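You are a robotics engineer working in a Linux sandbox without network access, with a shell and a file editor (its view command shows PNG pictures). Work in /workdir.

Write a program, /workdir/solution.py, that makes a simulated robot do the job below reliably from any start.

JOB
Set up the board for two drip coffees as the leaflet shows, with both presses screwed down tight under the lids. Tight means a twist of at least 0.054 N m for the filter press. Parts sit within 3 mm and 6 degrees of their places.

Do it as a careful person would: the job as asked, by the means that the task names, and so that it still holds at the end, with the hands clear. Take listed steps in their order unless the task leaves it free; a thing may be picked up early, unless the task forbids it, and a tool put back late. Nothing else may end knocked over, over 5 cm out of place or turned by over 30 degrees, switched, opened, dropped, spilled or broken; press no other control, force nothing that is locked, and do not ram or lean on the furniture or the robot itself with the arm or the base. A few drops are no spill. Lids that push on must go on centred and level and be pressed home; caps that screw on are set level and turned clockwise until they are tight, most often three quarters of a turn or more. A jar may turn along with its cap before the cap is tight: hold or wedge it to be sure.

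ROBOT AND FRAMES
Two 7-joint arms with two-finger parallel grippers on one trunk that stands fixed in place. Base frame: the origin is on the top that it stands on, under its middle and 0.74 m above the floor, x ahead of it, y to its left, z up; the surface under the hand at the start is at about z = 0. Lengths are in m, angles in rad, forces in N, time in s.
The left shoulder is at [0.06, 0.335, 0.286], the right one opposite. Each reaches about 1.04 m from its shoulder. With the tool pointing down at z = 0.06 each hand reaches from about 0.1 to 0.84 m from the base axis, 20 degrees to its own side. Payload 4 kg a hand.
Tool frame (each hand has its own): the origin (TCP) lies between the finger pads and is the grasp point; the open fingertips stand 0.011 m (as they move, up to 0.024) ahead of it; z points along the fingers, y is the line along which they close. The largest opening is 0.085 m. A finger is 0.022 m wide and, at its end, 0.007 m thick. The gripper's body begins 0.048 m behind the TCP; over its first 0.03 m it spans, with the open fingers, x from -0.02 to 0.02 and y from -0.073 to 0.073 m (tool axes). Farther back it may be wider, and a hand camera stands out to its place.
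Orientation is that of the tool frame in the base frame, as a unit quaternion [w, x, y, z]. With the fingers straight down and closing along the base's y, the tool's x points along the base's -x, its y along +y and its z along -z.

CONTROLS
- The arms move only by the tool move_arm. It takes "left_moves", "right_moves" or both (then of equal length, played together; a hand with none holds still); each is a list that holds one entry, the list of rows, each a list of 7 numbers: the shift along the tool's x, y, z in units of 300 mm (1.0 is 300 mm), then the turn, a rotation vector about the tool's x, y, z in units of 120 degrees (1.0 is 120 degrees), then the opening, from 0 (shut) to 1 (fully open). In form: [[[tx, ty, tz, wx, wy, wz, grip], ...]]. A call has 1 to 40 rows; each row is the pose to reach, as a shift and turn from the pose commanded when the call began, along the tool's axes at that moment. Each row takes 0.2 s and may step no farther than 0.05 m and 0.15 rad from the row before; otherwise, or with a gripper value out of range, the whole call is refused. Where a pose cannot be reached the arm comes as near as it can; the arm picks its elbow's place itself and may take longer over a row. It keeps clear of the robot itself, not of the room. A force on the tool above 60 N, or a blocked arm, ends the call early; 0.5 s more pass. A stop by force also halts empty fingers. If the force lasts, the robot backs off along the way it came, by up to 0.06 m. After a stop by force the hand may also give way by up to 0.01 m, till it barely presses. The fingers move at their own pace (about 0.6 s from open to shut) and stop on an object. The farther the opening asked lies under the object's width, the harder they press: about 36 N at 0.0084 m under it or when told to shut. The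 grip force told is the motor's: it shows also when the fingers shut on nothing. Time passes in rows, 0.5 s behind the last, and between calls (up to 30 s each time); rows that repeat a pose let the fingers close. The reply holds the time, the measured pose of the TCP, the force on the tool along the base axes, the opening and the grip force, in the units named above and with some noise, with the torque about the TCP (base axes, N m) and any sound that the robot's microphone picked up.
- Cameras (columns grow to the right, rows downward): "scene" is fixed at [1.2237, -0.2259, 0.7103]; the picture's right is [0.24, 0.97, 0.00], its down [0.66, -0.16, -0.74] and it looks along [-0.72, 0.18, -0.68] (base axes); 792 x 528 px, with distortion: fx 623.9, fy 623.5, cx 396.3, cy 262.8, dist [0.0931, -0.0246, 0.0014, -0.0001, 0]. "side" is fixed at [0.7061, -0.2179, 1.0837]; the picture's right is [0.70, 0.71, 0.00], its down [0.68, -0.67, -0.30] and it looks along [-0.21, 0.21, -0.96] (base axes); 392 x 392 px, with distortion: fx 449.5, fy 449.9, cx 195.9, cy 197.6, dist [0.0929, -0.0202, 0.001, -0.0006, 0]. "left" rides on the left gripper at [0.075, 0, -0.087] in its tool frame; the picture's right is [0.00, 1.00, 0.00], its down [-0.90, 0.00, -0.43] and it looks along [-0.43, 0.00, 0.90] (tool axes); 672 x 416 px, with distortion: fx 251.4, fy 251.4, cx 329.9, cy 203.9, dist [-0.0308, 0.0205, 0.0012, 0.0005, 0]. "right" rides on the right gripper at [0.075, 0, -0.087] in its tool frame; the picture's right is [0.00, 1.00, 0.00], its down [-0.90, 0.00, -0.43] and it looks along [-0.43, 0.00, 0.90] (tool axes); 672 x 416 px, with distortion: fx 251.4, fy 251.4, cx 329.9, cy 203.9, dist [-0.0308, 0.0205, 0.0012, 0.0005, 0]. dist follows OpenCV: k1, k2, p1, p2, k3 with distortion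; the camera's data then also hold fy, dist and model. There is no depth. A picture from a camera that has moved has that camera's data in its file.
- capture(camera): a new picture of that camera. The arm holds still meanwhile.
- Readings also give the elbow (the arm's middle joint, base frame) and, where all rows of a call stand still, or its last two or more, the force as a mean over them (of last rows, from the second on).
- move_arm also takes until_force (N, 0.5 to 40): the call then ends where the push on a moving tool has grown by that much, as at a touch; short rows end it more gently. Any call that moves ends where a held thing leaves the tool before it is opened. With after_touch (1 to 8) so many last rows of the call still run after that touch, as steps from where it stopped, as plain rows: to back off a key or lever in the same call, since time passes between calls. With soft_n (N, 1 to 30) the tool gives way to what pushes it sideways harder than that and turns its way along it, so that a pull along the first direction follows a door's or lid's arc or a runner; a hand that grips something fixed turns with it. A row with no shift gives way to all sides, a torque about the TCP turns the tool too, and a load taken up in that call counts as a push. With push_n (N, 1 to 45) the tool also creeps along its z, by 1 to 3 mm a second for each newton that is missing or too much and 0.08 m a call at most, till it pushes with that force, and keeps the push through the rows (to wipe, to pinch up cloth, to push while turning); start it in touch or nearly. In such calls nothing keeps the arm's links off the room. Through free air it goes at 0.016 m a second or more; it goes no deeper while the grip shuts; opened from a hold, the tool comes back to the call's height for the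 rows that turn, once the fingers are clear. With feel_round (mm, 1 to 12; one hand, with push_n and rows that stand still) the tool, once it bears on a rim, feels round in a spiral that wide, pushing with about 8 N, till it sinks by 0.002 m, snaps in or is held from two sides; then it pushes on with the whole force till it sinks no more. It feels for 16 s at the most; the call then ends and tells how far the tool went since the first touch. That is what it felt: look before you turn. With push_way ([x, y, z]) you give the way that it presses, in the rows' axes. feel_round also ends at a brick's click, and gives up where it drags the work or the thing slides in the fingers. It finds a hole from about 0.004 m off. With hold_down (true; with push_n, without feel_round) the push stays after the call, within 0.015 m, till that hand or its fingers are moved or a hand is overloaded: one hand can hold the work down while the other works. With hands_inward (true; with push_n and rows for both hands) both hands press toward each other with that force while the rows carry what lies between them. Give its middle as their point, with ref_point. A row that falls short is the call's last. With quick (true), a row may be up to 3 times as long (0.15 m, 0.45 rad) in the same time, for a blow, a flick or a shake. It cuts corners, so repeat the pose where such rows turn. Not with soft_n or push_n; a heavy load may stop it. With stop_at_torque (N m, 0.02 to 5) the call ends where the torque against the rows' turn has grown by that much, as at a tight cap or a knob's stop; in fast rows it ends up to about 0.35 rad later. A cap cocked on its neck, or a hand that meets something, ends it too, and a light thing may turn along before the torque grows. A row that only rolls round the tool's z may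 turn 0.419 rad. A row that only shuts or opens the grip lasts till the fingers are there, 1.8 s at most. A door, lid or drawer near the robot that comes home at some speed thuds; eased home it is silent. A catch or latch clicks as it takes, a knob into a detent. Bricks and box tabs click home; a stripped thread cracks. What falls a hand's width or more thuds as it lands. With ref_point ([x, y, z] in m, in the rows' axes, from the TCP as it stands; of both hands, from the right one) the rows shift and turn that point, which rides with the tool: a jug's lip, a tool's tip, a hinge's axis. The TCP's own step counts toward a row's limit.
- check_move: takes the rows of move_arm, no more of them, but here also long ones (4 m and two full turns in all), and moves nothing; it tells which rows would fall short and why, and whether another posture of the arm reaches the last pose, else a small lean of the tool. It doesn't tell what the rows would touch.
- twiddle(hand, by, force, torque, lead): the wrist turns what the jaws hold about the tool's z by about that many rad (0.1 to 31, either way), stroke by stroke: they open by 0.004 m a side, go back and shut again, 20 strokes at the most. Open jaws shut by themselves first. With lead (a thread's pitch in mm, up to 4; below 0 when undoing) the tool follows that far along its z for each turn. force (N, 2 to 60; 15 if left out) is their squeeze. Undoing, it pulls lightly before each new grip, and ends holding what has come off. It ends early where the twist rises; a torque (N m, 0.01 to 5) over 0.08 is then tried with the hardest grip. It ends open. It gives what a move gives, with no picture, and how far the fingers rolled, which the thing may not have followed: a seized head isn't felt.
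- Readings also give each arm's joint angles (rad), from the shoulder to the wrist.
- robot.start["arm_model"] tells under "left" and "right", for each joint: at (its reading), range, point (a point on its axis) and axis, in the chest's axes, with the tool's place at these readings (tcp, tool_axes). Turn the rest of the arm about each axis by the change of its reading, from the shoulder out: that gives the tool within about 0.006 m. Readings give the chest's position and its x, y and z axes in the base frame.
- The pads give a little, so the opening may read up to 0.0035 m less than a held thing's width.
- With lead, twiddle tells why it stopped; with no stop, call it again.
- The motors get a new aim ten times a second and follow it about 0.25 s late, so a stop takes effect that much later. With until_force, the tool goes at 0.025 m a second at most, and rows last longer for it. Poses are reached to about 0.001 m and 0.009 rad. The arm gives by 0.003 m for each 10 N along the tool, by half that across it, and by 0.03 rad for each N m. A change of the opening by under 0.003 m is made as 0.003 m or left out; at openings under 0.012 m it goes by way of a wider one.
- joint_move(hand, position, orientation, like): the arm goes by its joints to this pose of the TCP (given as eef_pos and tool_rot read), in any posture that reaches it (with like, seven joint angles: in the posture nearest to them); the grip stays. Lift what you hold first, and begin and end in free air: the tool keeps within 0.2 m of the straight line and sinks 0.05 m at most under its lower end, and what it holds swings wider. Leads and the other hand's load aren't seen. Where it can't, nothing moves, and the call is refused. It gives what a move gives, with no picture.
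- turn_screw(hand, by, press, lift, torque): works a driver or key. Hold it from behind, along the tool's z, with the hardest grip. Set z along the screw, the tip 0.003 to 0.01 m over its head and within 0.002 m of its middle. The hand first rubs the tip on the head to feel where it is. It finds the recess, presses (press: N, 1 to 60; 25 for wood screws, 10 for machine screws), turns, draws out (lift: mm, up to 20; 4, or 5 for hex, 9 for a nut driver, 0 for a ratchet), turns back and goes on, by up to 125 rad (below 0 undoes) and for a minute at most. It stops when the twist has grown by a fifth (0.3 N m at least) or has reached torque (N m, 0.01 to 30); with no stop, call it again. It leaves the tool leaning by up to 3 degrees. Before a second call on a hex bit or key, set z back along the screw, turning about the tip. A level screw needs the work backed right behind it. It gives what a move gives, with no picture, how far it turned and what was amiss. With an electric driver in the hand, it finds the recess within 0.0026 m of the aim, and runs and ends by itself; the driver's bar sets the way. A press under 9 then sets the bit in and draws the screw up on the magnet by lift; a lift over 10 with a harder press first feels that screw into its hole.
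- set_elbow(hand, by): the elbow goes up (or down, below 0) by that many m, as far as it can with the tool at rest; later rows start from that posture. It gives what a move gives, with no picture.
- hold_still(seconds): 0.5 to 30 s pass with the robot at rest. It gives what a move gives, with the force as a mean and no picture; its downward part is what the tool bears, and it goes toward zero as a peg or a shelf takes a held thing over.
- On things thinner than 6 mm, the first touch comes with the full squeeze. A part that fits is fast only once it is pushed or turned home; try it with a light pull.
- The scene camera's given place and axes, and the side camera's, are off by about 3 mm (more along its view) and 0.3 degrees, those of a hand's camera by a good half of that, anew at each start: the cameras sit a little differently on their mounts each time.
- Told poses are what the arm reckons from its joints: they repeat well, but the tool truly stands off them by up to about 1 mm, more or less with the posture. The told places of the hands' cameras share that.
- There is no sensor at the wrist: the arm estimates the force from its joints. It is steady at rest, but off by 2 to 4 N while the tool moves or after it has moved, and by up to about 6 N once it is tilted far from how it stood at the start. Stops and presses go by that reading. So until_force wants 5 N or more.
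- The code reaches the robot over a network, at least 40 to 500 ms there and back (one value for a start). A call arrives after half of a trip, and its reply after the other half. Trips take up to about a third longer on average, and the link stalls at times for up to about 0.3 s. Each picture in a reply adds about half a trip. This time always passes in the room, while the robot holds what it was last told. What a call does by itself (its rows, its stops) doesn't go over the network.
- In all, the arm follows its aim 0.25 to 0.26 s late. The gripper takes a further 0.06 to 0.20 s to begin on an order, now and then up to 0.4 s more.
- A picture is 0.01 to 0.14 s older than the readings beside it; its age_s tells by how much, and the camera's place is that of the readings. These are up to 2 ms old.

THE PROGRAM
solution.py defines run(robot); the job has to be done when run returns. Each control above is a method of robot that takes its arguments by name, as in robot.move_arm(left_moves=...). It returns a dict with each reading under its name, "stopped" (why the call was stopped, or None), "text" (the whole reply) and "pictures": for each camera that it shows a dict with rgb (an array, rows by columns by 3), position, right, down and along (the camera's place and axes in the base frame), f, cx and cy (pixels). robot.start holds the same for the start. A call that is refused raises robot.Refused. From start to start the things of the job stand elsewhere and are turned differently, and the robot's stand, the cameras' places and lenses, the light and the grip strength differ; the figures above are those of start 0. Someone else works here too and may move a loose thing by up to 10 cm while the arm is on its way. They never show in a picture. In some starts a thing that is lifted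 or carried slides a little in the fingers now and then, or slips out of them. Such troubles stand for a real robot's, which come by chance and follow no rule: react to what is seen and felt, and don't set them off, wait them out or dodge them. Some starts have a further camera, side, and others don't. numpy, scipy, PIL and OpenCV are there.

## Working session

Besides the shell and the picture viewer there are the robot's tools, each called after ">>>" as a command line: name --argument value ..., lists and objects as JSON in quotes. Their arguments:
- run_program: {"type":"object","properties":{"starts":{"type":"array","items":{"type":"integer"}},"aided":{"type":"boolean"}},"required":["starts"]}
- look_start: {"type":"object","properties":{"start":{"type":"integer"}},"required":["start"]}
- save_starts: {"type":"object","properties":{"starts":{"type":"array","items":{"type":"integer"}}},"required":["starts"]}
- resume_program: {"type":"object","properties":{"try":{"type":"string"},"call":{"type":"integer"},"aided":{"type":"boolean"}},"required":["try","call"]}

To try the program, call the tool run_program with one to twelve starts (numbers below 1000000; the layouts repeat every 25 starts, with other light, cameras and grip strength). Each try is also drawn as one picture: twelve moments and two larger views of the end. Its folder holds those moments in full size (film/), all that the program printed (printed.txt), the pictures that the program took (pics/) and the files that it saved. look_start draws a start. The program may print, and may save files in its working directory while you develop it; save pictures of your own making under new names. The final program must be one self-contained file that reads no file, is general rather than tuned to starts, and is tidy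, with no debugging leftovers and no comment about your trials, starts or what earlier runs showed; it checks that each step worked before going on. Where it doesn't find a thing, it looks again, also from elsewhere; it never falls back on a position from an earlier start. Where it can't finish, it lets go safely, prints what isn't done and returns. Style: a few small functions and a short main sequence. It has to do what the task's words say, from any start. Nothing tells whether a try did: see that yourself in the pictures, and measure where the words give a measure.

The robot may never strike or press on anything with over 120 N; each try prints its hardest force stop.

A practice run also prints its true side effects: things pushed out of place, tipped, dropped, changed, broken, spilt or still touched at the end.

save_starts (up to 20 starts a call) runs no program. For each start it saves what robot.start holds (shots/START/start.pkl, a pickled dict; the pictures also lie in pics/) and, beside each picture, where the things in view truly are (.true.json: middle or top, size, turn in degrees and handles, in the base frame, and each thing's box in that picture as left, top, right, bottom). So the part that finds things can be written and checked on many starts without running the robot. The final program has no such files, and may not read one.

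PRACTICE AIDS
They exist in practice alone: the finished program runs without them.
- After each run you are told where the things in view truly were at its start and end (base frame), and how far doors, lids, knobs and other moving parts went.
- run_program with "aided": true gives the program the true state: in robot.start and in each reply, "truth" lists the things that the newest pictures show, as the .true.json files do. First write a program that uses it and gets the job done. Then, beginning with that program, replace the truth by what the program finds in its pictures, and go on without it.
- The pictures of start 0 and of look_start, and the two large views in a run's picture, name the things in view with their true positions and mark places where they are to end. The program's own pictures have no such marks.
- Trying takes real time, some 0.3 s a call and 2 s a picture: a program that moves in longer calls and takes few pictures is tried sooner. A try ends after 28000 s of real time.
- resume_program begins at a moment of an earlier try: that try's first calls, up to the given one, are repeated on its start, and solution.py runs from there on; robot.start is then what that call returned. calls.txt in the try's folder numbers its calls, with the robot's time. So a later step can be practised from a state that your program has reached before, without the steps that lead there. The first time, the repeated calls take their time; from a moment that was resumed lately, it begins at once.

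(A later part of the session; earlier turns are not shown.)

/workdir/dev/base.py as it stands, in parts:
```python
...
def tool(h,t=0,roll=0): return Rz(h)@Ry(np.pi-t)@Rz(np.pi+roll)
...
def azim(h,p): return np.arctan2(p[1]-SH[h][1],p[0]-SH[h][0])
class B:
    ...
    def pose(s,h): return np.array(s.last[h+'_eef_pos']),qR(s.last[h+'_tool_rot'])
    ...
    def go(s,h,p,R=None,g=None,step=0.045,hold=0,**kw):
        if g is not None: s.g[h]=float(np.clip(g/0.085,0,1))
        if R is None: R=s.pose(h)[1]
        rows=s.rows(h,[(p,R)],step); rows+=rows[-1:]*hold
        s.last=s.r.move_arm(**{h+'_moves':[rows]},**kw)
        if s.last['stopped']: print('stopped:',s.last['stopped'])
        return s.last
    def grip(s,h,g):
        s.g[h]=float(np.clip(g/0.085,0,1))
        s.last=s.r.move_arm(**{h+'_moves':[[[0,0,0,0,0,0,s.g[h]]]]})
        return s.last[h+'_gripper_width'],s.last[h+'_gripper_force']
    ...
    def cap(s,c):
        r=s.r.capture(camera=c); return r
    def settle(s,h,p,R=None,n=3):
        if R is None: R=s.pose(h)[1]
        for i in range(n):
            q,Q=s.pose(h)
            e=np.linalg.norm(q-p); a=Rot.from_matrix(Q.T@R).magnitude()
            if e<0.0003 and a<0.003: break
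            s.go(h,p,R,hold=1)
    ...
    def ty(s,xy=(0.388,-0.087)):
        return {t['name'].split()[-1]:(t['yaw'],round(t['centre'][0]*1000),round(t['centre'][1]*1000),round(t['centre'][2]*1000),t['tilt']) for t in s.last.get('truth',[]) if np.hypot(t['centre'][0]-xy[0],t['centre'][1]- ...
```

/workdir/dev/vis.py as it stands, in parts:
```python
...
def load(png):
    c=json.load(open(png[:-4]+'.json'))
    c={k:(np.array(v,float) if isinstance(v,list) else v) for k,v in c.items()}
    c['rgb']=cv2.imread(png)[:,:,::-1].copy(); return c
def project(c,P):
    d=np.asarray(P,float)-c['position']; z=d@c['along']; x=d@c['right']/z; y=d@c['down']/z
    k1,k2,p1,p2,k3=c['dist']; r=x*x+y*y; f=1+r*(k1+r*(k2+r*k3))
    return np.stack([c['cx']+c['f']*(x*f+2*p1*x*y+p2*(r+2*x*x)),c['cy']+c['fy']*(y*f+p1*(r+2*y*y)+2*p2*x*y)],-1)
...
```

>>> resume_program --try "008_start0" --call 96 --aided true

```text
start 0: the program crashed; ended at 149 s after 12 calls; force stops 0; side effects: ph press0 is still touched; picture: runs/016_start0/film.png
truly, at the start (base frame, m): coffee serving board middle [0.473, -0.076, 0.01], turned 7.0 degrees; coffee glass middle [0.315, 0.114, 0.036], turned -118.0 degrees; drip plate middle [0.209, -0.133, 0.009], turned 119.0 degrees; filter chamber middle [0.436, 0.058, 0.028], turned 36.0 degrees; filter lid middle [0.075, 0.132, 0.017], turned -52.0 degrees; coffee glass middle [0.779, 0.133, 0.036], turned 116.0 degrees; drip plate middle [0.703, 0.037, 0.009], turned 3.0 degrees; filter chamber middle [0.582, -0.196, 0.028], turned 168.0 degrees; filter lid middle [0.764, -0.133, 0.017], turned -178.0 degrees; condensed milk tin middle [0.618, 0.098, 0.023], turned -72.0 degrees; filter press middle [0.172, 0.119, 0.023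], turned 132.0 degrees; filter press middle [0.841, -0.037, 0.023], turned 134.0 degrees; drip coffee leaflet middle [0.463, 0.305, 0.133], turned 6.0 degrees
truly, at the end (base frame, m): coffee serving board middle [0.473, -0.076, 0.01], turned 7.0 degrees; coffee glass middle [0.389, -0.086, 0.048], turned -140.0 degrees; drip plate middle [0.39, -0.086, 0.087], turned 102.0 degrees; filter chamber middle [0.436, 0.058, 0.028], turned 36.0 degrees; filter lid middle [0.075, 0.132, 0.017], turned -52.0 degrees; coffee glass middle [0.779, 0.133, 0.036], turned 116.0 degrees; drip plate middle [0.703, 0.037, 0.009], turned 3.0 degrees; filter chamber middle [0.389, -0.085, 0.113], turned -172.0 degrees; filter lid middle [0.764, -0.133, 0.017], turned -178.0 degrees; condensed milk tin middle [0.473, -0.076, 0.035], turned -77.0 degrees; filter press middle [0.389, -0.085, 0.13], turned 133.0 degrees; filter press middle [0.841, -0.037, 0.023], turned 134.0 degrees; drip coffee leaflet middle [0.463, 0.305, 0.133], turned 6.0 degrees
regrip 146.9 [0.3892, -0.0864, 0.1675] F [-0.1, 0.4, 0.2] T -0.11 q -0.621 1.571 (-140.0, 389, -86, 48, 0) (102.0, 389, -87, 87, 0) (-172.0, 388, -86, 114, 0) (133.0, 389, -86, 130, 0) rel 55.0 None
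push 149.2 [0.3897, -0.0853, 0.1667] F [-0.9, -0.8, 15.2] T -0.14 q -0.621 1.566 (-140.0, 389, -86, 48, 0) (102.0, 390, -86, 87, 0) (-172.0, 389, -85, 113, 0) (133.0, 389, -85, 130, 0) rel 55.0 None
Traceback (most recent call last):
  File "solution.py", line 84, in run
    b.last=robot.move_arm(right_moves=[rows],push_n=pn); b.cap('scene'); st(f'sp {sp} pn {pn}')
           ~~~~~~~~~~~~~~^^^^^^^^^^^^^^^^^^^^^^^^^^^^^^
Refused: row 1 steps farther than a row can; nothing moved
```

```bash
cd /workdir; cat dev/base.py > solution.py; cat >> solution.py <<'E'
def run(robot):
    b=B(robot); h='right'; b.g[h]=0
    c=np.array([0.3885,-0.0863]); az=azim(h,c)
    def st(tag):
        y=b.ty(); l=b.last
        print(tag,l['time_s'],l['right_eef_pos'],'F',l['right_force'],'T',l['right_ft_torque'][2],'q',l['right_joint angles'][2],l['right_joint angles'][6],y.get('glass'),y.get('plate'),y['chamber'],y['press'],'rel',(y['chamber'][0]-y['press'][0])%360,l['stopped'])
    for sp,pn in ((0.4,15),(0.145,15),(0.08,15),(0.4,20),(0.4,10),(0.4,6)):
        b.grip(h,0.026); p,R=b.pose(h)
        b.go(h,[*c,0.172],R)
        b.go(h,[*c,0.172],tool(az)); b.go(h,[*c,0.172],tool(az,0,-1.5))
        b.go(h,[*c,0.1675]); b.settle(h,np.array([*c,0.1675]),tool(az,0,-1.5)); b.grip(h,0); b.cap('scene'); st('regrip')
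        for sp in (sp,0.145):
            n=int(np.ceil(2.8/sp))
            rows=[[0,0,0,0,0,0,0]]*min(8,40-n)+[[0,0,0,0,0,2.8*k/n/np.radians(120),0] for k in range(1,n+1)]
            try:
                b.last=robot.move_arm(right_moves=[rows],push_n=pn); b.cap('scene'); st(f'sp {sp} pn {pn}'); break
            except robot.Refused as e: print(e)
E
```

```text
(no output)
```

>>> resume_program --try "008_start0" --call 96 --aided true

```text
start 0: the program ran to its end; ended at 250 s after 70 calls; force stops 0; side effects: ph press0 is still touched; picture: runs/017_start0/film.png
truly, at the start (base frame, m): coffee serving board middle [0.473, -0.076, 0.01], turned 7.0 degrees; coffee glass middle [0.315, 0.114, 0.036], turned -118.0 degrees; drip plate middle [0.209, -0.133, 0.009], turned 119.0 degrees; filter chamber middle [0.436, 0.058, 0.028], turned 36.0 degrees; filter lid middle [0.075, 0.132, 0.017], turned -52.0 degrees; coffee glass middle [0.779, 0.133, 0.036], turned 116.0 degrees; drip plate middle [0.703, 0.037, 0.009], turned 3.0 degrees; filter chamber middle [0.582, -0.196, 0.028], turned 168.0 degrees; filter lid middle [0.764, -0.133, 0.017], turned -178.0 degrees; condensed milk tin middle [0.618, 0.098, 0.023], turned -72.0 degrees; filter press middle [0.172, 0.119, 0.023], turned 132.0 degrees; filter press middle [0.841, -0.037, 0.023], turned 134.0 degrees; drip coffee leaflet middle [0.463, 0.305, 0.133], turned 6.0 degrees
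truly, at the end (base frame, m): coffee serving board middle [0.473, -0.076, 0.01], turned 7.0 degrees; coffee glass middle [0.39, -0.085, 0.048], turned -143.0 degrees; drip plate middle [0.389, -0.085, 0.087], turned 111.0 degrees; filter chamber middle [0.436, 0.058, 0.028], turned 36.0 degrees; filter lid middle [0.075, 0.132, 0.017], turned -52.0 degrees; coffee glass middle [0.779, 0.133, 0.036], turned 116.0 degrees; drip plate middle [0.703, 0.037, 0.009], turned 3.0 degrees; filter chamber middle [0.388, -0.086, 0.114], turned -163.0 degrees; filter lid middle [0.764, -0.133, 0.017], turned -178.0 degrees; condensed milk tin middle [0.473, -0.076, 0.035], turned -77.0 degrees; filter press middle [0.388, -0.086, 0.128], turned -89.0 degrees; filter press middle [0.841, -0.037, 0.023], turned 134.0 degrees; drip coffee leaflet middle [0.463, 0.305, 0.133], turned 6.0 degrees
regrip 144.2 [0.3885, -0.0862, 0.1674] F [0.0, -0.1, 1.2] T -0.03 q -0.518 1.237 (-140.0, 389, -86, 48, 0) (102.0, 389, -87, 87, 0) (-172.0, 389, -86, 114, 0) (133.0, 389, -86, 130, 0) rel 55.0 None
sp 0.4 pn 15 150.7 [0.3909, -0.0858, 0.1663] F [-1.5, 0.3, 13.3] T -0.04 q 0.183 -1.197 (-141.0, 389, -86, 48, 0) (102.0, 390, -86, 87, 0) (-174.0, 391, -86, 113, 1) (-27.0, 391, -86, 129, 1) rel 213.0 None
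regrip 163.4 [0.3888, -0.0862, 0.1677] F [-1.1, 0.3, -0.2] T -0.05 q -0.51 1.239 (-141.0, 389, -86, 48, 0) (102.0, 389, -87, 87, 0) (-173.0, 389, -87, 114, 0) (-27.0, 389, -87, 130, 0) rel 214.0 None
sp 0.145 pn 15 170.0 [0.3899, -0.0852, 0.1664] F [0.6, -1.1, 13.9] T -0.13 q 0.192 -1.206 (-141.0, 389, -86, 48, 0) (101.0, 389, -86, 87, 0) (-174.0, 390, -85, 113, 0) (173.0, 390, -85, 129, 0) rel 13.0 None
regrip 183.4 [0.3881, -0.087, 0.1673] F [-0.7, 1.0, 0.6] T 0.07 q -0.504 1.241 (-141.0, 389, -86, 48, 0) (107.0, 388, -87, 87, 0) (-166.0, 388, -86, 114, 0) (-179.0, 388, -86, 129, 0) rel 13.0 None
sp 0.08 pn 15 192.1 [0.3897, -0.085, 0.166] F [-1.0, 0.9, 13.9] T -0.06 q 0.194 -1.199 (-142.0, 390, -85, 48, 0) (107.0, 390, -86, 87, 0) (-167.0, 391, -86, 113, 0) (20.0, 391, -86, 129, 1) rel 173.0 None
regrip 204.8 [0.3881, -0.087, 0.1675] F [0.2, -0.1, -0.3] T -0.16 q -0.501 1.246 (-142.0, 390, -85, 48, 0) (107.0, 389, -87, 87, 0) (-166.0, 389, -87, 114, 1) (22.0, 389, -88, 129, 1) rel 172.0 None
sp 0.4 pn 20 211.3 [0.3909, -0.0852, 0.166] F [-0.7, -0.9, 21.4] T 0.05 q 0.206 -1.192 (-142.0, 390, -85, 48, 0) (107.0, 390, -86, 87, 0) (-167.0, 391, -85, 113, 0) (-139.0, 391, -85, 128, 0) rel 332.0 None
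regrip 224.1 [0.3883, -0.0868, 0.1675] F [0.2, -0.2, -1.1] T -0.04 q -0.496 1.251 (-142.0, 390, -85, 48, 0) (114.0, 389, -86, 87, 0) (-155.0, 388, -86, 114, 0) (-127.0, 388, -86, 129, 0) rel 332.0 None
sp 0.4 pn 10 230.6 [0.3894, -0.0858, 0.1666] F [-0.6, 0.4, 9.7] T -0.09 q 0.192 -1.189 (-142.0, 390, -85, 48, 0) (113.0, 390, -86, 87, 0) (-158.0, 390, -86, 113, 1) (72.0, 390, -86, 128, 1) rel 130.0 None
regrip 243.1 [0.3878, -0.086, 0.1673] F [0.6, 0.9, -0.1] T 0.02 q -0.499 1.248 (-142.0, 390, -85, 48, 0) (113.0, 390, -86, 87, 0) (-158.0, 389, -87, 114, 0) (72.0, 389, -87, 128, 0) rel 130.0 None
sp 0.4 pn 6 249.8 [0.3891, -0.0863, 0.1664] F [-1.1, 0.6, 5.8] T -0.06 q 0.187 -1.192 (-143.0, 390, -85, 48, 0) (111.0, 389, -85, 87, 0) (-163.0, 388, -86, 114, 0) (-89.0, 388, -86, 128, 1) rel 286.0 None
```

```bash
cd /workdir; python3 - <<'E'
import sys; sys.path.insert(0,'dev')
from vis import *
ims=[]
for i in (15,17,18,21,9,6):
    c=load(f'shots/{i}/pics/000_scene.png'); im=c['rgb'][:,:,::-1].copy()
    for x in np.arange(-0.4,1.31,0.1):
        for y in np.arange(-0.9,1.01,0.1):
            P=np.array([x,y,0.])
            if (P-c['position'])@c['along']<0.2: continue
            d=P-c['position']; 
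            if np.hypot(d@c['right'],d@c['down'])/(d@c['along'])>0.9: continue
            u=project(c,P)
            if 0<u[0]<792 and 0<u[1]<528:
                cv2.circle(im,tuple(int(k) for k in u),1,(0,255,255),-1)
                if round(x*10)%2==0 and round(y*10)%2==0: cv2.putText(im,f'{round(x*10)},{round(y*10)}',tuple(int(k) for k in u),0,0.35,(0,0,255))
    cv2.putText(im,str(i),(5,25),0,1,(255,255,255),2); ims.append(im)
cv2.imwrite('v/a.png',np.vstack([np.hstack(ims[0:2]),np.hstack(ims[2:4]),np.hstack(ims[4:6])]))
E
```

```text
(no output)
```

View /workdir/v/a.png

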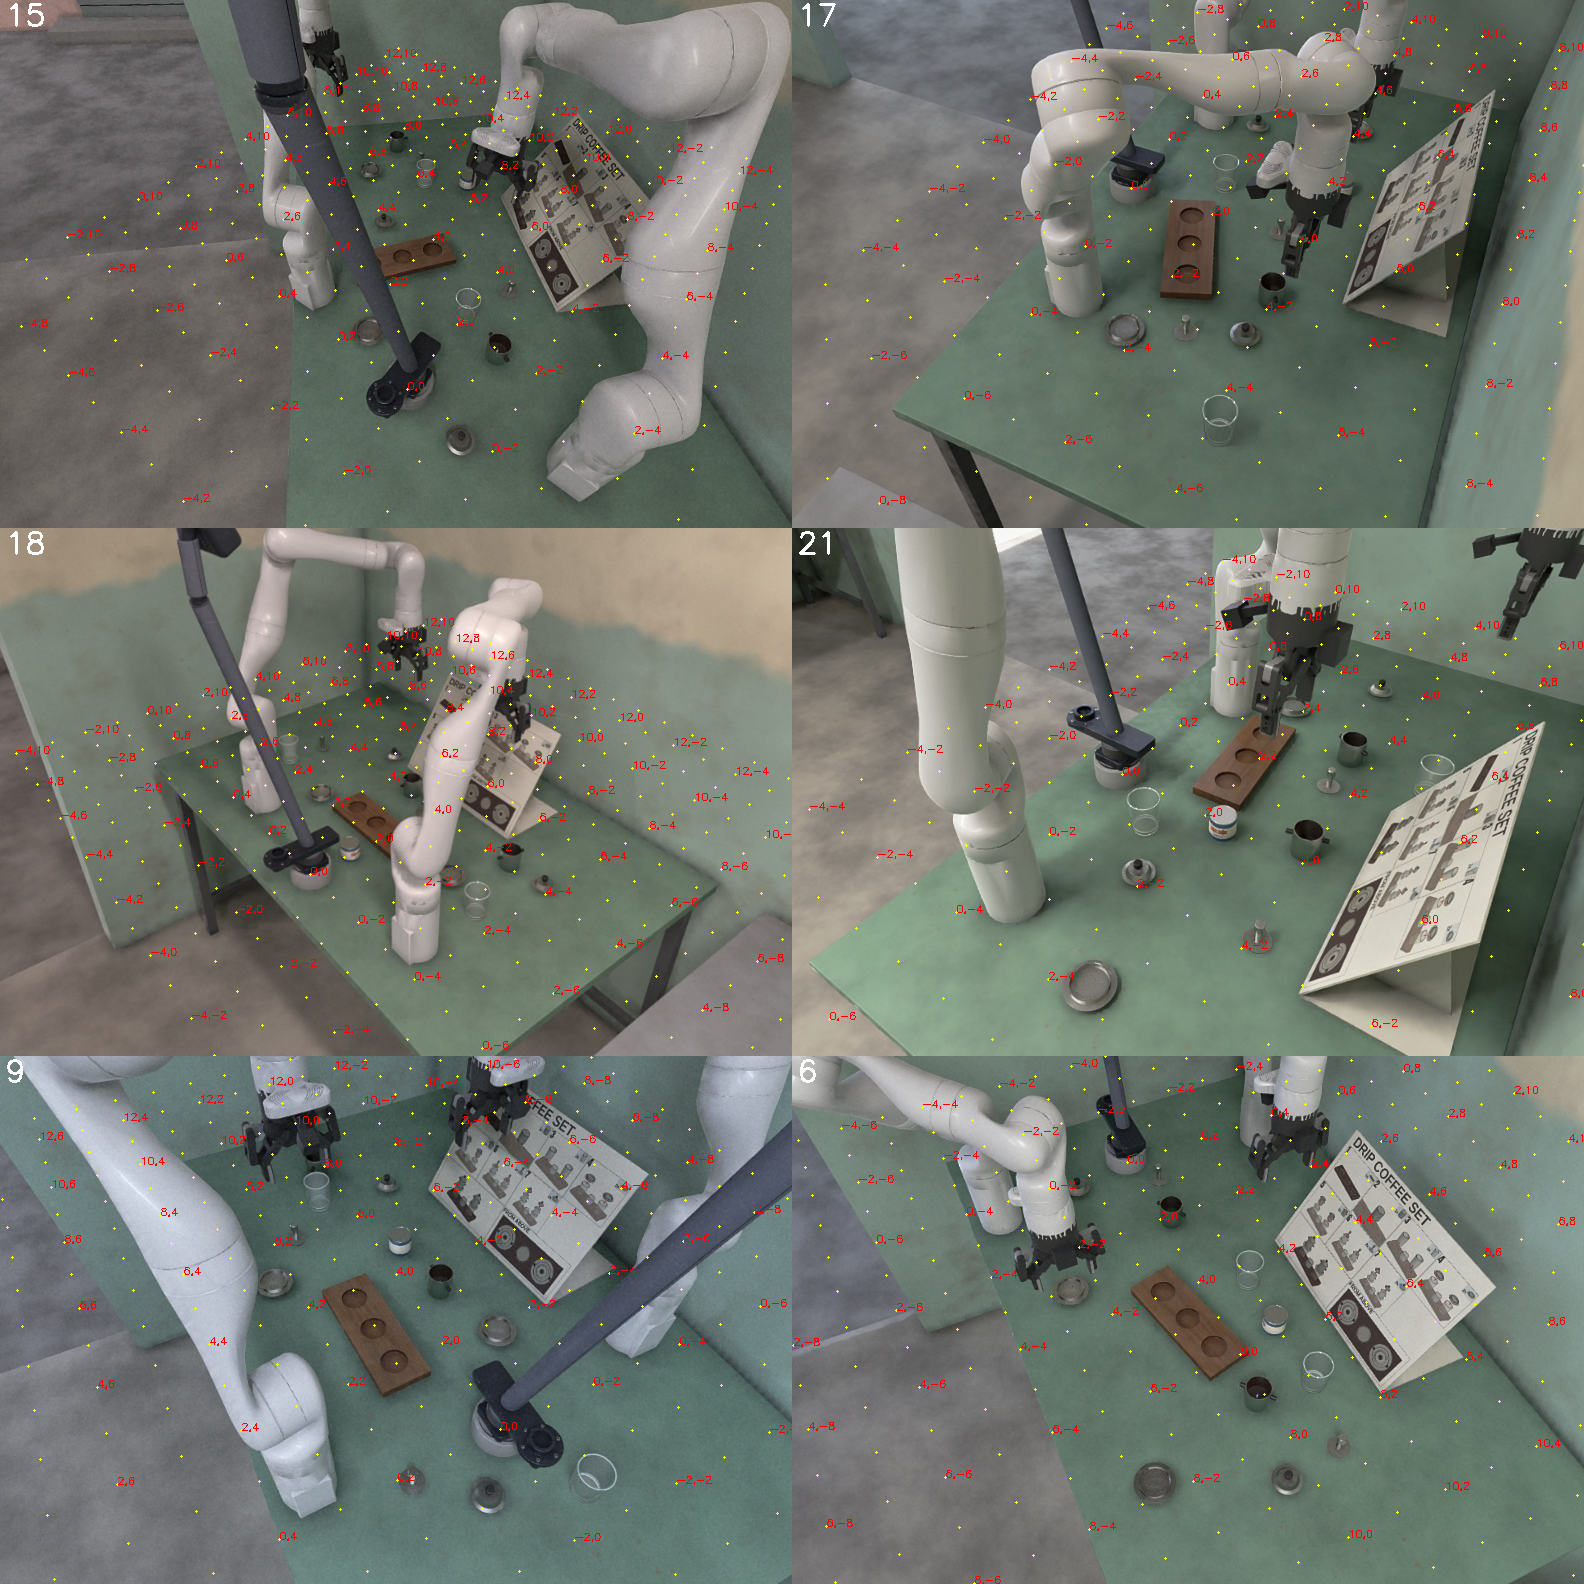

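```bash
mkdir -p /workdir/dev && cd /workdir && cat > dev/p0_head.py <<'E'
"""Set up the board for two drip coffees: tin, glasses, plates, chambers, presses, lids.

A pose is [x, y, z, heading, tilt]: the fingers close level and across the heading, the
hand camera stands out along it, and the tool leans from the vertical towards it by tilt.
Lengths are in m and angles in rad.
"""
from collections import namedtuple
from dataclasses import dataclass, field

import cv2
import numpy as np
from scipy.optimize import least_squares
from scipy.spatial.transform import Rotation

# width: between the pads; tips: lowest fingertip height over the part's foot; seat: height
# of its foot once assembled; rings: (radius, height) of the edges that show from above.
Kind = namedtuple("Kind", "radius height width tips seat rings")
KINDS = {
    "tin": Kind(0.024, 0.046, 0.048, 0.026, 0.012, [(0.024, 0.046)]),
    "glass": Kind(0.029, 0.072, 0.057, 0.046, 0.012, [(0.029, 0.072)]),
    "plate": Kind(0.038, 0.018, 0.058, 0.009, 0.078, [(0.038, 0.008), (0.029, 0.0175)]),
    "chamber": Kind(0.037, 0.055, 0.051, 0.035, 0.086, [(0.0255, 0.055)]),
    "press": Kind(0.022, 0.045, 0.016, 0.035, 0.1075, [(0.022, 0.002), (0.008, 0.045)]),
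    "lid": Kind(0.028, 0.033, 0.015, 0.023, 0.136, [(0.028, 0.007), (0.0075, 0.033)]),
}
STEPS = [("tin", 0)] + [(name, slot) for name in list(KINDS)[1:] for slot in (-1, 1)]
BOARD = np.array([0.135, 0.05, 0.02])      # half length, half width, top
PITCH = 0.085                              # from recess to recess
LEAFLET = np.array([0.21, 0.097, 0.265])   # half length, half depth, top
HANDLE_TOP = 0.047                         # over the chamber's foot
THREAD = 8 * np.pi                         # turn of a press from its first bite to its stop

SHOULDERS = {"left": np.array([0.06, 0.33, 0.286]), "right": np.array([0.06, -0.33, 0.286])}
UPPER_ARM, FOREARM, HAND = 0.4208, 0.3143, 0.3095
SPAN = (0.255, 0.728)                      # from shoulder to wrist
FULL_OPENING = 0.085
HOVER = 0.09
UP = np.array([0, 0, 1.0, 0, 0])
TURN = np.array([0, 0, 0, 1.0, 0])
# The robot's post, pole and arm columns as upright cylinders: x, y, z, radius, half height.
TRUNK = ([(0, 0, 0, 0.055, 0.09), (0.045, 0, 0, 0.035, 0.09), (-0.06, 0, 0, 0.04, 0.09)]
         + [(0.018 - 0.23 * z, 0, z, 0.03, 0.05) for z in np.arange(0.13, 0.9, 0.1)]
         + [(x, y, 0, 0.06, 0.36) for x, y, _ in SHOULDERS.values()])


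class Trouble(Exception):
    """A step did not work out."""


@dataclass(eq=False)
class Part:
    name: str
    foot: np.ndarray
    yaw: float = 0.0
    slot: int = None                       # the recess it is assembled in, if any

    @property
    def kind(self):
        return KINDS[self.name]


E
cat > dev/p1_geom.py <<'E'
# ---------------------------------------------------------------- geometry

def wrap(angle, period=2 * np.pi):
    return (angle + period / 2) % period - period / 2


def direction(angle):
    return np.stack([np.cos(angle), np.sin(angle), np.zeros_like(angle)], -1)


def on_table(place, points):
    """Points given in the frame [x, y, yaw] of a thing on the table, in the base frame."""
    place, points = np.asarray(place, float)[..., None, :], np.asarray(points, float)
    along, across = direction(place[..., 2]), direction(place[..., 2] + np.pi / 2)
    return place * [1, 1, 0] + points[:, :1] * along + points[:, 1:2] * across + points * [0, 0, 1]


def tool_axes(poses):
    """The tool's x, y and z as the columns of a matrix for each pose."""
    ahead, tilt, up = direction(poses[..., 3]), poses[..., 4:5], UP[:3]
    x, z = ahead * np.cos(tilt) + up * np.sin(tilt), ahead * np.sin(tilt) - up * np.cos(tilt)
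    return np.stack([x, np.cross(z, x), z], -1)


def backed_off(poses, by):
    out = np.array(poses, float)
    out[..., :3] -= by * tool_axes(out)[..., 2]
    return out


def finger_lead(opening):
    """How far the fingertips stand ahead of the TCP."""
    return np.sqrt(0.057 ** 2 - ((opening - 0.0118) / 2) ** 2) - 0.0327


def to_polar(side, poses):
    """Azimuth, radius and height of the wrist from the shoulder, relative heading, tilt."""
    x, y, z = np.moveaxis(backed_off(poses, HAND)[..., :3] - SHOULDERS[side], -1, 0)
    azimuth = np.arctan2(y, x)
    return np.stack([azimuth, np.hypot(x, y), z, wrap(poses[..., 3] - azimuth), poses[..., 4]], -1)


def from_polar(side, polar):
    azimuth, radius, z, turn, tilt = np.moveaxis(np.asarray(polar, float), -1, 0)
    x, y, shoulder_z = SHOULDERS[side]
    wrist = [x + radius * np.cos(azimuth), y + radius * np.sin(azimuth), shoulder_z + z]
    return backed_off(np.stack(wrist + [azimuth + turn, tilt], -1), -HAND)


def arm_points(side, poses):
    """Elbow and wrist with the elbow up, and whether the arm can take the pose."""
    azimuth, radius, z, turn, _ = np.moveaxis(to_polar(side, poses), -1, 0)
    span = np.hypot(radius, z)
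    cosine = (UPPER_ARM ** 2 + span ** 2 - FOREARM ** 2) / (2 * UPPER_ARM * span)
    rise = (np.arctan2(z, radius) + np.arccos(np.clip(cosine, -1, 1)))[..., None]
    elbow = SHOULDERS[side] + UPPER_ARM * (np.cos(rise) * direction(azimuth) + np.sin(rise) * UP[:3])
    wrist = backed_off(poses, HAND)[..., :3]
    bend = ((wrist - elbow) * tool_axes(poses)[..., 2]).sum(-1) / FOREARM
    able = (span > SPAN[0]) & (span < SPAN[1]) & (bend > np.cos(1.95)) & (rise[..., 0] < 1.75)
    return elbow, wrist, able & (abs(turn) < 2.0) & (abs(azimuth) < 2.8)


def hand_balls(opening):
    """Balls (x, y, z, radius) in the tool frame that cover fingers, links, body and camera."""
    tip, pad, link = finger_lead(opening), opening / 2 + 0.006, 0.042 + 0.27 * opening
    balls = [(x, s * pad, tip - z, 0.008)
             for s in (-1, 1) for x in (-0.005, 0.005) for z in (0.008, 0.022)]
    balls += [(0, s * (pad + 0.004), tip - 0.04, 0.016) for s in (-1, 1)]
    balls += [(0, s * (link - 0.005), z, 0.021) for s in (-1, 1) for z in (-0.05, -0.075)]
    balls += [(0, 0, -0.075, 0.03), (0.07, 0, -0.1, 0.026), (-0.035, 0, -0.1, 0.028)]
    balls += [(0.055, y, -0.15, 0.028) for y in (-0.028, 0.028)]
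    balls += [(0, 0, z, 0.05) for z in np.linspace(-0.125, -HAND, 4)]
    return np.array(balls)


def arm_balls(side, poses, balls):
    """Centres and radii in the base frame of the hand's balls, followed by the arm's."""
    elbow, wrist, _ = arm_points(side, poses)
    hand = poses[..., None, :3] + balls[:, :3] @ np.swapaxes(tool_axes(poses), -1, -2)
    links = [SHOULDERS[side] + t * (elbow - SHOULDERS[side]) for t in (0.45, 0.63, 0.82, 1)]
    links += [elbow + t * (wrist - elbow) for t in (0.25, 0.5, 0.75)]
    centres = np.concatenate([hand, np.stack(links, -2)], -2)
    return centres, np.r_[balls[:, 3], [0.05] * len(links)]


def faces(place, normals, offsets):
    """The planes of a convex block that stands at [x, y, yaw], as rows of normal and offset."""
    normals = on_table([0, 0, place[2]], normals)
    return np.c_[normals, offsets + normals[:, :2] @ place[:2]]


def grasp_poses(part, foot, headings, tilt, tips):
    """Poses that hold a part standing at foot, with the lowest finger corner at tips."""
    poses = np.stack(np.broadcast_arrays(*foot, headings, tilt), -1).astype(float)
    axes = tool_axes(poses)
    corner = 0.011 * np.clip(poses[..., 4:5] / 0.8, -1, 1)
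    poses[..., :3] += corner * axes[..., 0] - finger_lead(part.kind.width) * axes[..., 2]
    poses[..., 2] += tips + (0.011 - abs(corner[..., 0])) * abs(np.sin(poses[..., 4]))
    return poses


def tip_height(part, headings):
    """A chamber is held above its handles unless they point along the fingers' gap."""
    if part.name != "chamber":
        return np.full(np.shape(headings), part.kind.tips)
    return np.where(abs(wrap(headings - part.yaw, np.pi)) < 0.45, part.kind.tips, HANDLE_TOP)


E
```

```text
(no output)
```

```bash
cd /workdir && cat > dev/p3_arm.py <<'E'
# ---------------------------------------------------------------- the table and the arms

@dataclass
class Table:
    """Where things stand, as last seen. Board and leaflet are placed by [x, y, yaw]."""
    leaflet: np.ndarray
    board: np.ndarray
    free_points: list
    parts: list = field(default_factory=list)

    def recess(self, slot):
        return on_table(self.board, [(slot * PITCH, 0, 0)])[0]

    def stack(self, slot):
        return sorted((p for p in self.parts if p.slot == slot), key=lambda p: p.kind.seat)

    def loose(self, name=None):
        return [p for p in self.parts if p.slot is None and name in (None, p.name)]

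    def blocks(self):
        """The board and the wedge of the leaflet, each as its planes."""
        sides = [(1, 0, 0), (-1, 0, 0), (0, 1, 0)]
        slope = np.array([0, -LEAFLET[2], 2 * LEAFLET[1]]) / np.hypot(LEAFLET[2], 2 * LEAFLET[1])
        reach = [*LEAFLET[[0, 0, 1, 2]], slope[2] * LEAFLET[2] / 2]
        return [faces(self.board, sides + [(0, -1, 0), (0, 0, 1)], BOARD[[0, 0, 1, 1, 2]]),
                faces(self.leaflet, sides + [(0, 0, 1), slope], reach)]

    def walls(self):
        """Where walls may be: behind the leaflet, and past the outermost things at both ends."""
        known = self.free_points + [p.foot for p in self.parts]
        along = (np.array(known) - self.leaflet * [1, 1, 0]) @ direction(self.leaflet[2])
        ends = [max(along.max(), LEAFLET[0]) + 0.125, max(-along.min(), LEAFLET[0]) + 0.125]
        return faces(self.leaflet, [(1, 0, 0), (-1, 0, 0), (0, 1, 0)], ends + [0.13])

    def gap(self, centres, radii, more=(), skip=None):
        """The gap between each ball and the nearest thing, but for parts that stand at skip."""
        parts = [p for p in self.parts if skip is None or np.hypot(*(p.foot - skip)[:2]) > 0.02]
        posts = np.array(TRUNK + list(more) + [(*p.foot, p.kind.radius, p.kind.height) for p in parts])
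        x, y, z = np.moveaxis(centres[..., None, :] - posts[:, :3], -1, 0)
        gap = np.maximum(np.hypot(x, y) - posts[:, 3], abs(z) - posts[:, 4]).min(-1)
        for planes in self.blocks():
            gap = np.minimum(gap, (centres @ planes[:, :3].T - planes[:, 3]).max(-1))
        return gap - radii


class Arm:
    """One arm: its moves, its grip and its camera. The other arm rests while it works."""

    def __init__(self, robot, side, table):
        self.robot, self.side, self.table = robot, side, table
        self.reply = robot.start
        self.opening = FULL_OPENING
        self.other = self.rest_pose = self.load = None
        self.resting = False
        self.load_offset = np.zeros(3)     # the held part's foot in the tool frame
        self.mount = np.zeros(6)           # the camera's error: shift and turn in the tool frame

    def reading(self, name):
        return np.array(self.reply[f"{self.side}_{name}"])

    def frame(self):
        turn = Rotation.from_quat(np.roll(self.reading("tool_rot"), -1))
        return self.reading("eef_pos"), turn.as_matrix()

    def pose(self):
        position, axes = self.frame()
        heading = np.arctan2(axes[0, 1], -axes[1, 1])
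        return np.r_[position, heading, np.arctan2(axes[:, 2] @ direction(heading), -axes[2, 2])]

    def azimuth(self, point):
        x, y = np.moveaxis(np.asarray(point)[..., :2] - SHOULDERS[self.side][:2], -1, 0)
        return np.arctan2(y, x)

    def rows(self, poses):
        position, axes = self.frame()
        turns = Rotation.from_matrix(axes.T @ tool_axes(poses)).as_rotvec() / np.radians(120)
        grip = np.full(len(poses), self.opening / FULL_OPENING)
        return {f"{self.side}_moves": [np.c_[(poses[:, :3] - position) @ axes / 0.3, turns, grip].tolist()]}

    def send(self, poses, **options):
        self.resting = False
        self.reply = self.robot.move_arm(**self.rows(poses), **options)
        return not self.reply["stopped"]

    def move(self, path, step=0.045, **options):
        """Go through one pose or several. Tell whether the move ran to its end."""
        path = np.vstack([self.pose(), path])
        path[:, 3] = np.unwrap(path[:, 3])
        change = np.diff(path, axis=0)
        turns = np.linalg.norm(change[:, 3:], axis=1)
        length = np.r_[0, np.maximum(np.linalg.norm(change[:, :3], axis=1) / step, turns / 0.125).cumsum()]
        marks = np.linspace(0, length[-1], int(length[-1]) + 2)[1:]
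        poses = np.stack([np.interp(marks, length, column) for column in path.T], 1)
        calls = -(-len(poses) // (40 if turns.sum() < 2.9 else 22))
        return all(self.send(part, **options) for part in np.array_split(poses, calls))

    def go(self, path, **options):
        if not self.move(path, **options):
            raise Trouble(f"the {self.side} arm met something on its way")

    def settle(self, pose):
        """Go to a pose as exactly as the arm can."""
        for _ in range(4):
            miss = self.pose() - pose
            if np.linalg.norm(miss[:3]) < 0.0003 and np.hypot(wrap(miss[3]), miss[4]) < 0.004:
                return
            self.go(pose)
        if np.linalg.norm((self.pose() - pose)[:3]) > 0.002:
            raise Trouble(f"the {self.side} arm fell short")

    def grip(self, opening):
        self.opening = opening
        self.reply = self.robot.move_arm(**{f"{self.side}_moves": [[[0] * 6 + [opening / FULL_OPENING]]]})

    def holds(self, part):
        return abs(self.reading("gripper_width") - part.kind.width) < 0.003

    def balls(self):
        if self.load is None:
            return hand_balls(self.opening)
        kind = self.load.kind
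        middle = self.load_offset + self.frame()[1][2] * kind.height / 2
        return np.vstack([hand_balls(kind.width), [*middle, np.hypot(kind.radius, kind.height / 2)]])

    def room(self, poses, balls, skip=None):
        """The least gap around hand and arm in each pose; negative where it is out of reach."""
        able = arm_points(self.side, poses)[2]
        other = []
        if self.other.rest_pose is not None:
            centres, radii = arm_balls(self.other.side, self.other.rest_pose, hand_balls(FULL_OPENING)[-8:])
            other = np.c_[centres, radii + 0.02, radii + 0.02]
        centres, radii = arm_balls(self.side, poses[able], balls)
        walls = self.table.walls()
        to_walls = (walls[:, 3] - centres[:, :len(balls)] @ walls[:, :3].T).min(-1) - balls[:, 3]
        room = np.full(able.shape, -1.0)
        room[able] = np.c_[self.table.gap(centres, radii, other, skip), to_walls].min(-1)
        return room

    def rank(self, ways, costs, balls, skip=None):
        """Those ways (a few poses each) that are free, with their costs, the best first."""
        room = self.room(ways, balls, skip).min(-1)
        costs = costs + 60 * np.maximum(0.02 - room, 0)
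        return [(costs[i], ways[i]) for i in np.argsort(costs) if room[i] > 0.004]

    def route(self, goal):
        """Up, round the shoulder and down again, as low as leaves room: a list of legs."""
        ends = np.array([self.pose(), goal])
        balls, least = self.balls(), min(0.03, *self.room(ends, self.balls()) - 0.003)
        for height in (0.18, 0.24, 0.3, 0.36, 0.42):
            low, high = to_polar(self.side, ends), to_polar(self.side, ends)
            high[:, 2] += np.maximum(height - ends[:, 2], 0)
            limits = np.sqrt(np.maximum((np.array(SPAN)[:, None] + [[0.002], [-0.002]]) ** 2 - high[:, 2] ** 2, 0))
            high[:, 1] = np.clip(high[:, 1], *limits)
            corners = [low[0], high[0], high[1], low[1]]
            legs = [from_polar(self.side, np.linspace(a, b, 30)[1:])
                    for a, b in zip(corners, corners[1:]) if abs(a - b).max() > 0.003]
            if all(self.room(leg, balls).min() >= max(least, -0.05) for leg in legs):
                return legs
        return None

    def travel(self, ranked):
        """Go to the first pose of the best way that can be followed, and return that way."""
        if self.other.rest_pose is not None:
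            self.other.rest()
        for _, way in ranked[:12]:
            legs = self.route(way[0])
            if legs is None:
                continue
            check = self.robot.check_move(**self.rows(np.vstack([leg[4::6] for leg in legs] + [way])))
            if not check.get(f"{self.side} hand would fall short"):
                for leg in legs:
                    self.go(leg)
                return way
        raise Trouble(f"the {self.side} arm finds no way")

    def unfold(self):
        """Turn the camera outwards, so that the wrist can roll either way, and go to rest."""
        position = self.pose()[:3] * [1, 1, 0] + [0, 0, 0.36]
        azimuth = self.azimuth(position)
        turn = Rotation.from_matrix(tool_axes(np.r_[position, azimuth, 0]))
        like = [azimuth * -np.sign(SHOULDERS[self.side][1]), 0.2, 0, 1.6, 0, 1.3, 0]
        self.reply = self.robot.joint_move(hand=self.side, position=position.tolist(), like=like,
                                           orientation=np.roll(turn.as_quat(), 1).tolist())
        self.rest()

    def rest(self):
        """Wait high up, clear of the table and of the other arm."""
        if not self.resting:
            poses = from_polar(self.side, [(a, 0.27, 0.58, 0, np.pi / 2) for a in np.linspace(-0.9, 0.9, 13)])
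            ranked = self.rank(poses[:, None], abs(wrap(poses[:, 3])), self.balls())
            self.rest_pose = self.travel(ranked)[0]
            self.resting = True


E
```

```text
(no output)
```

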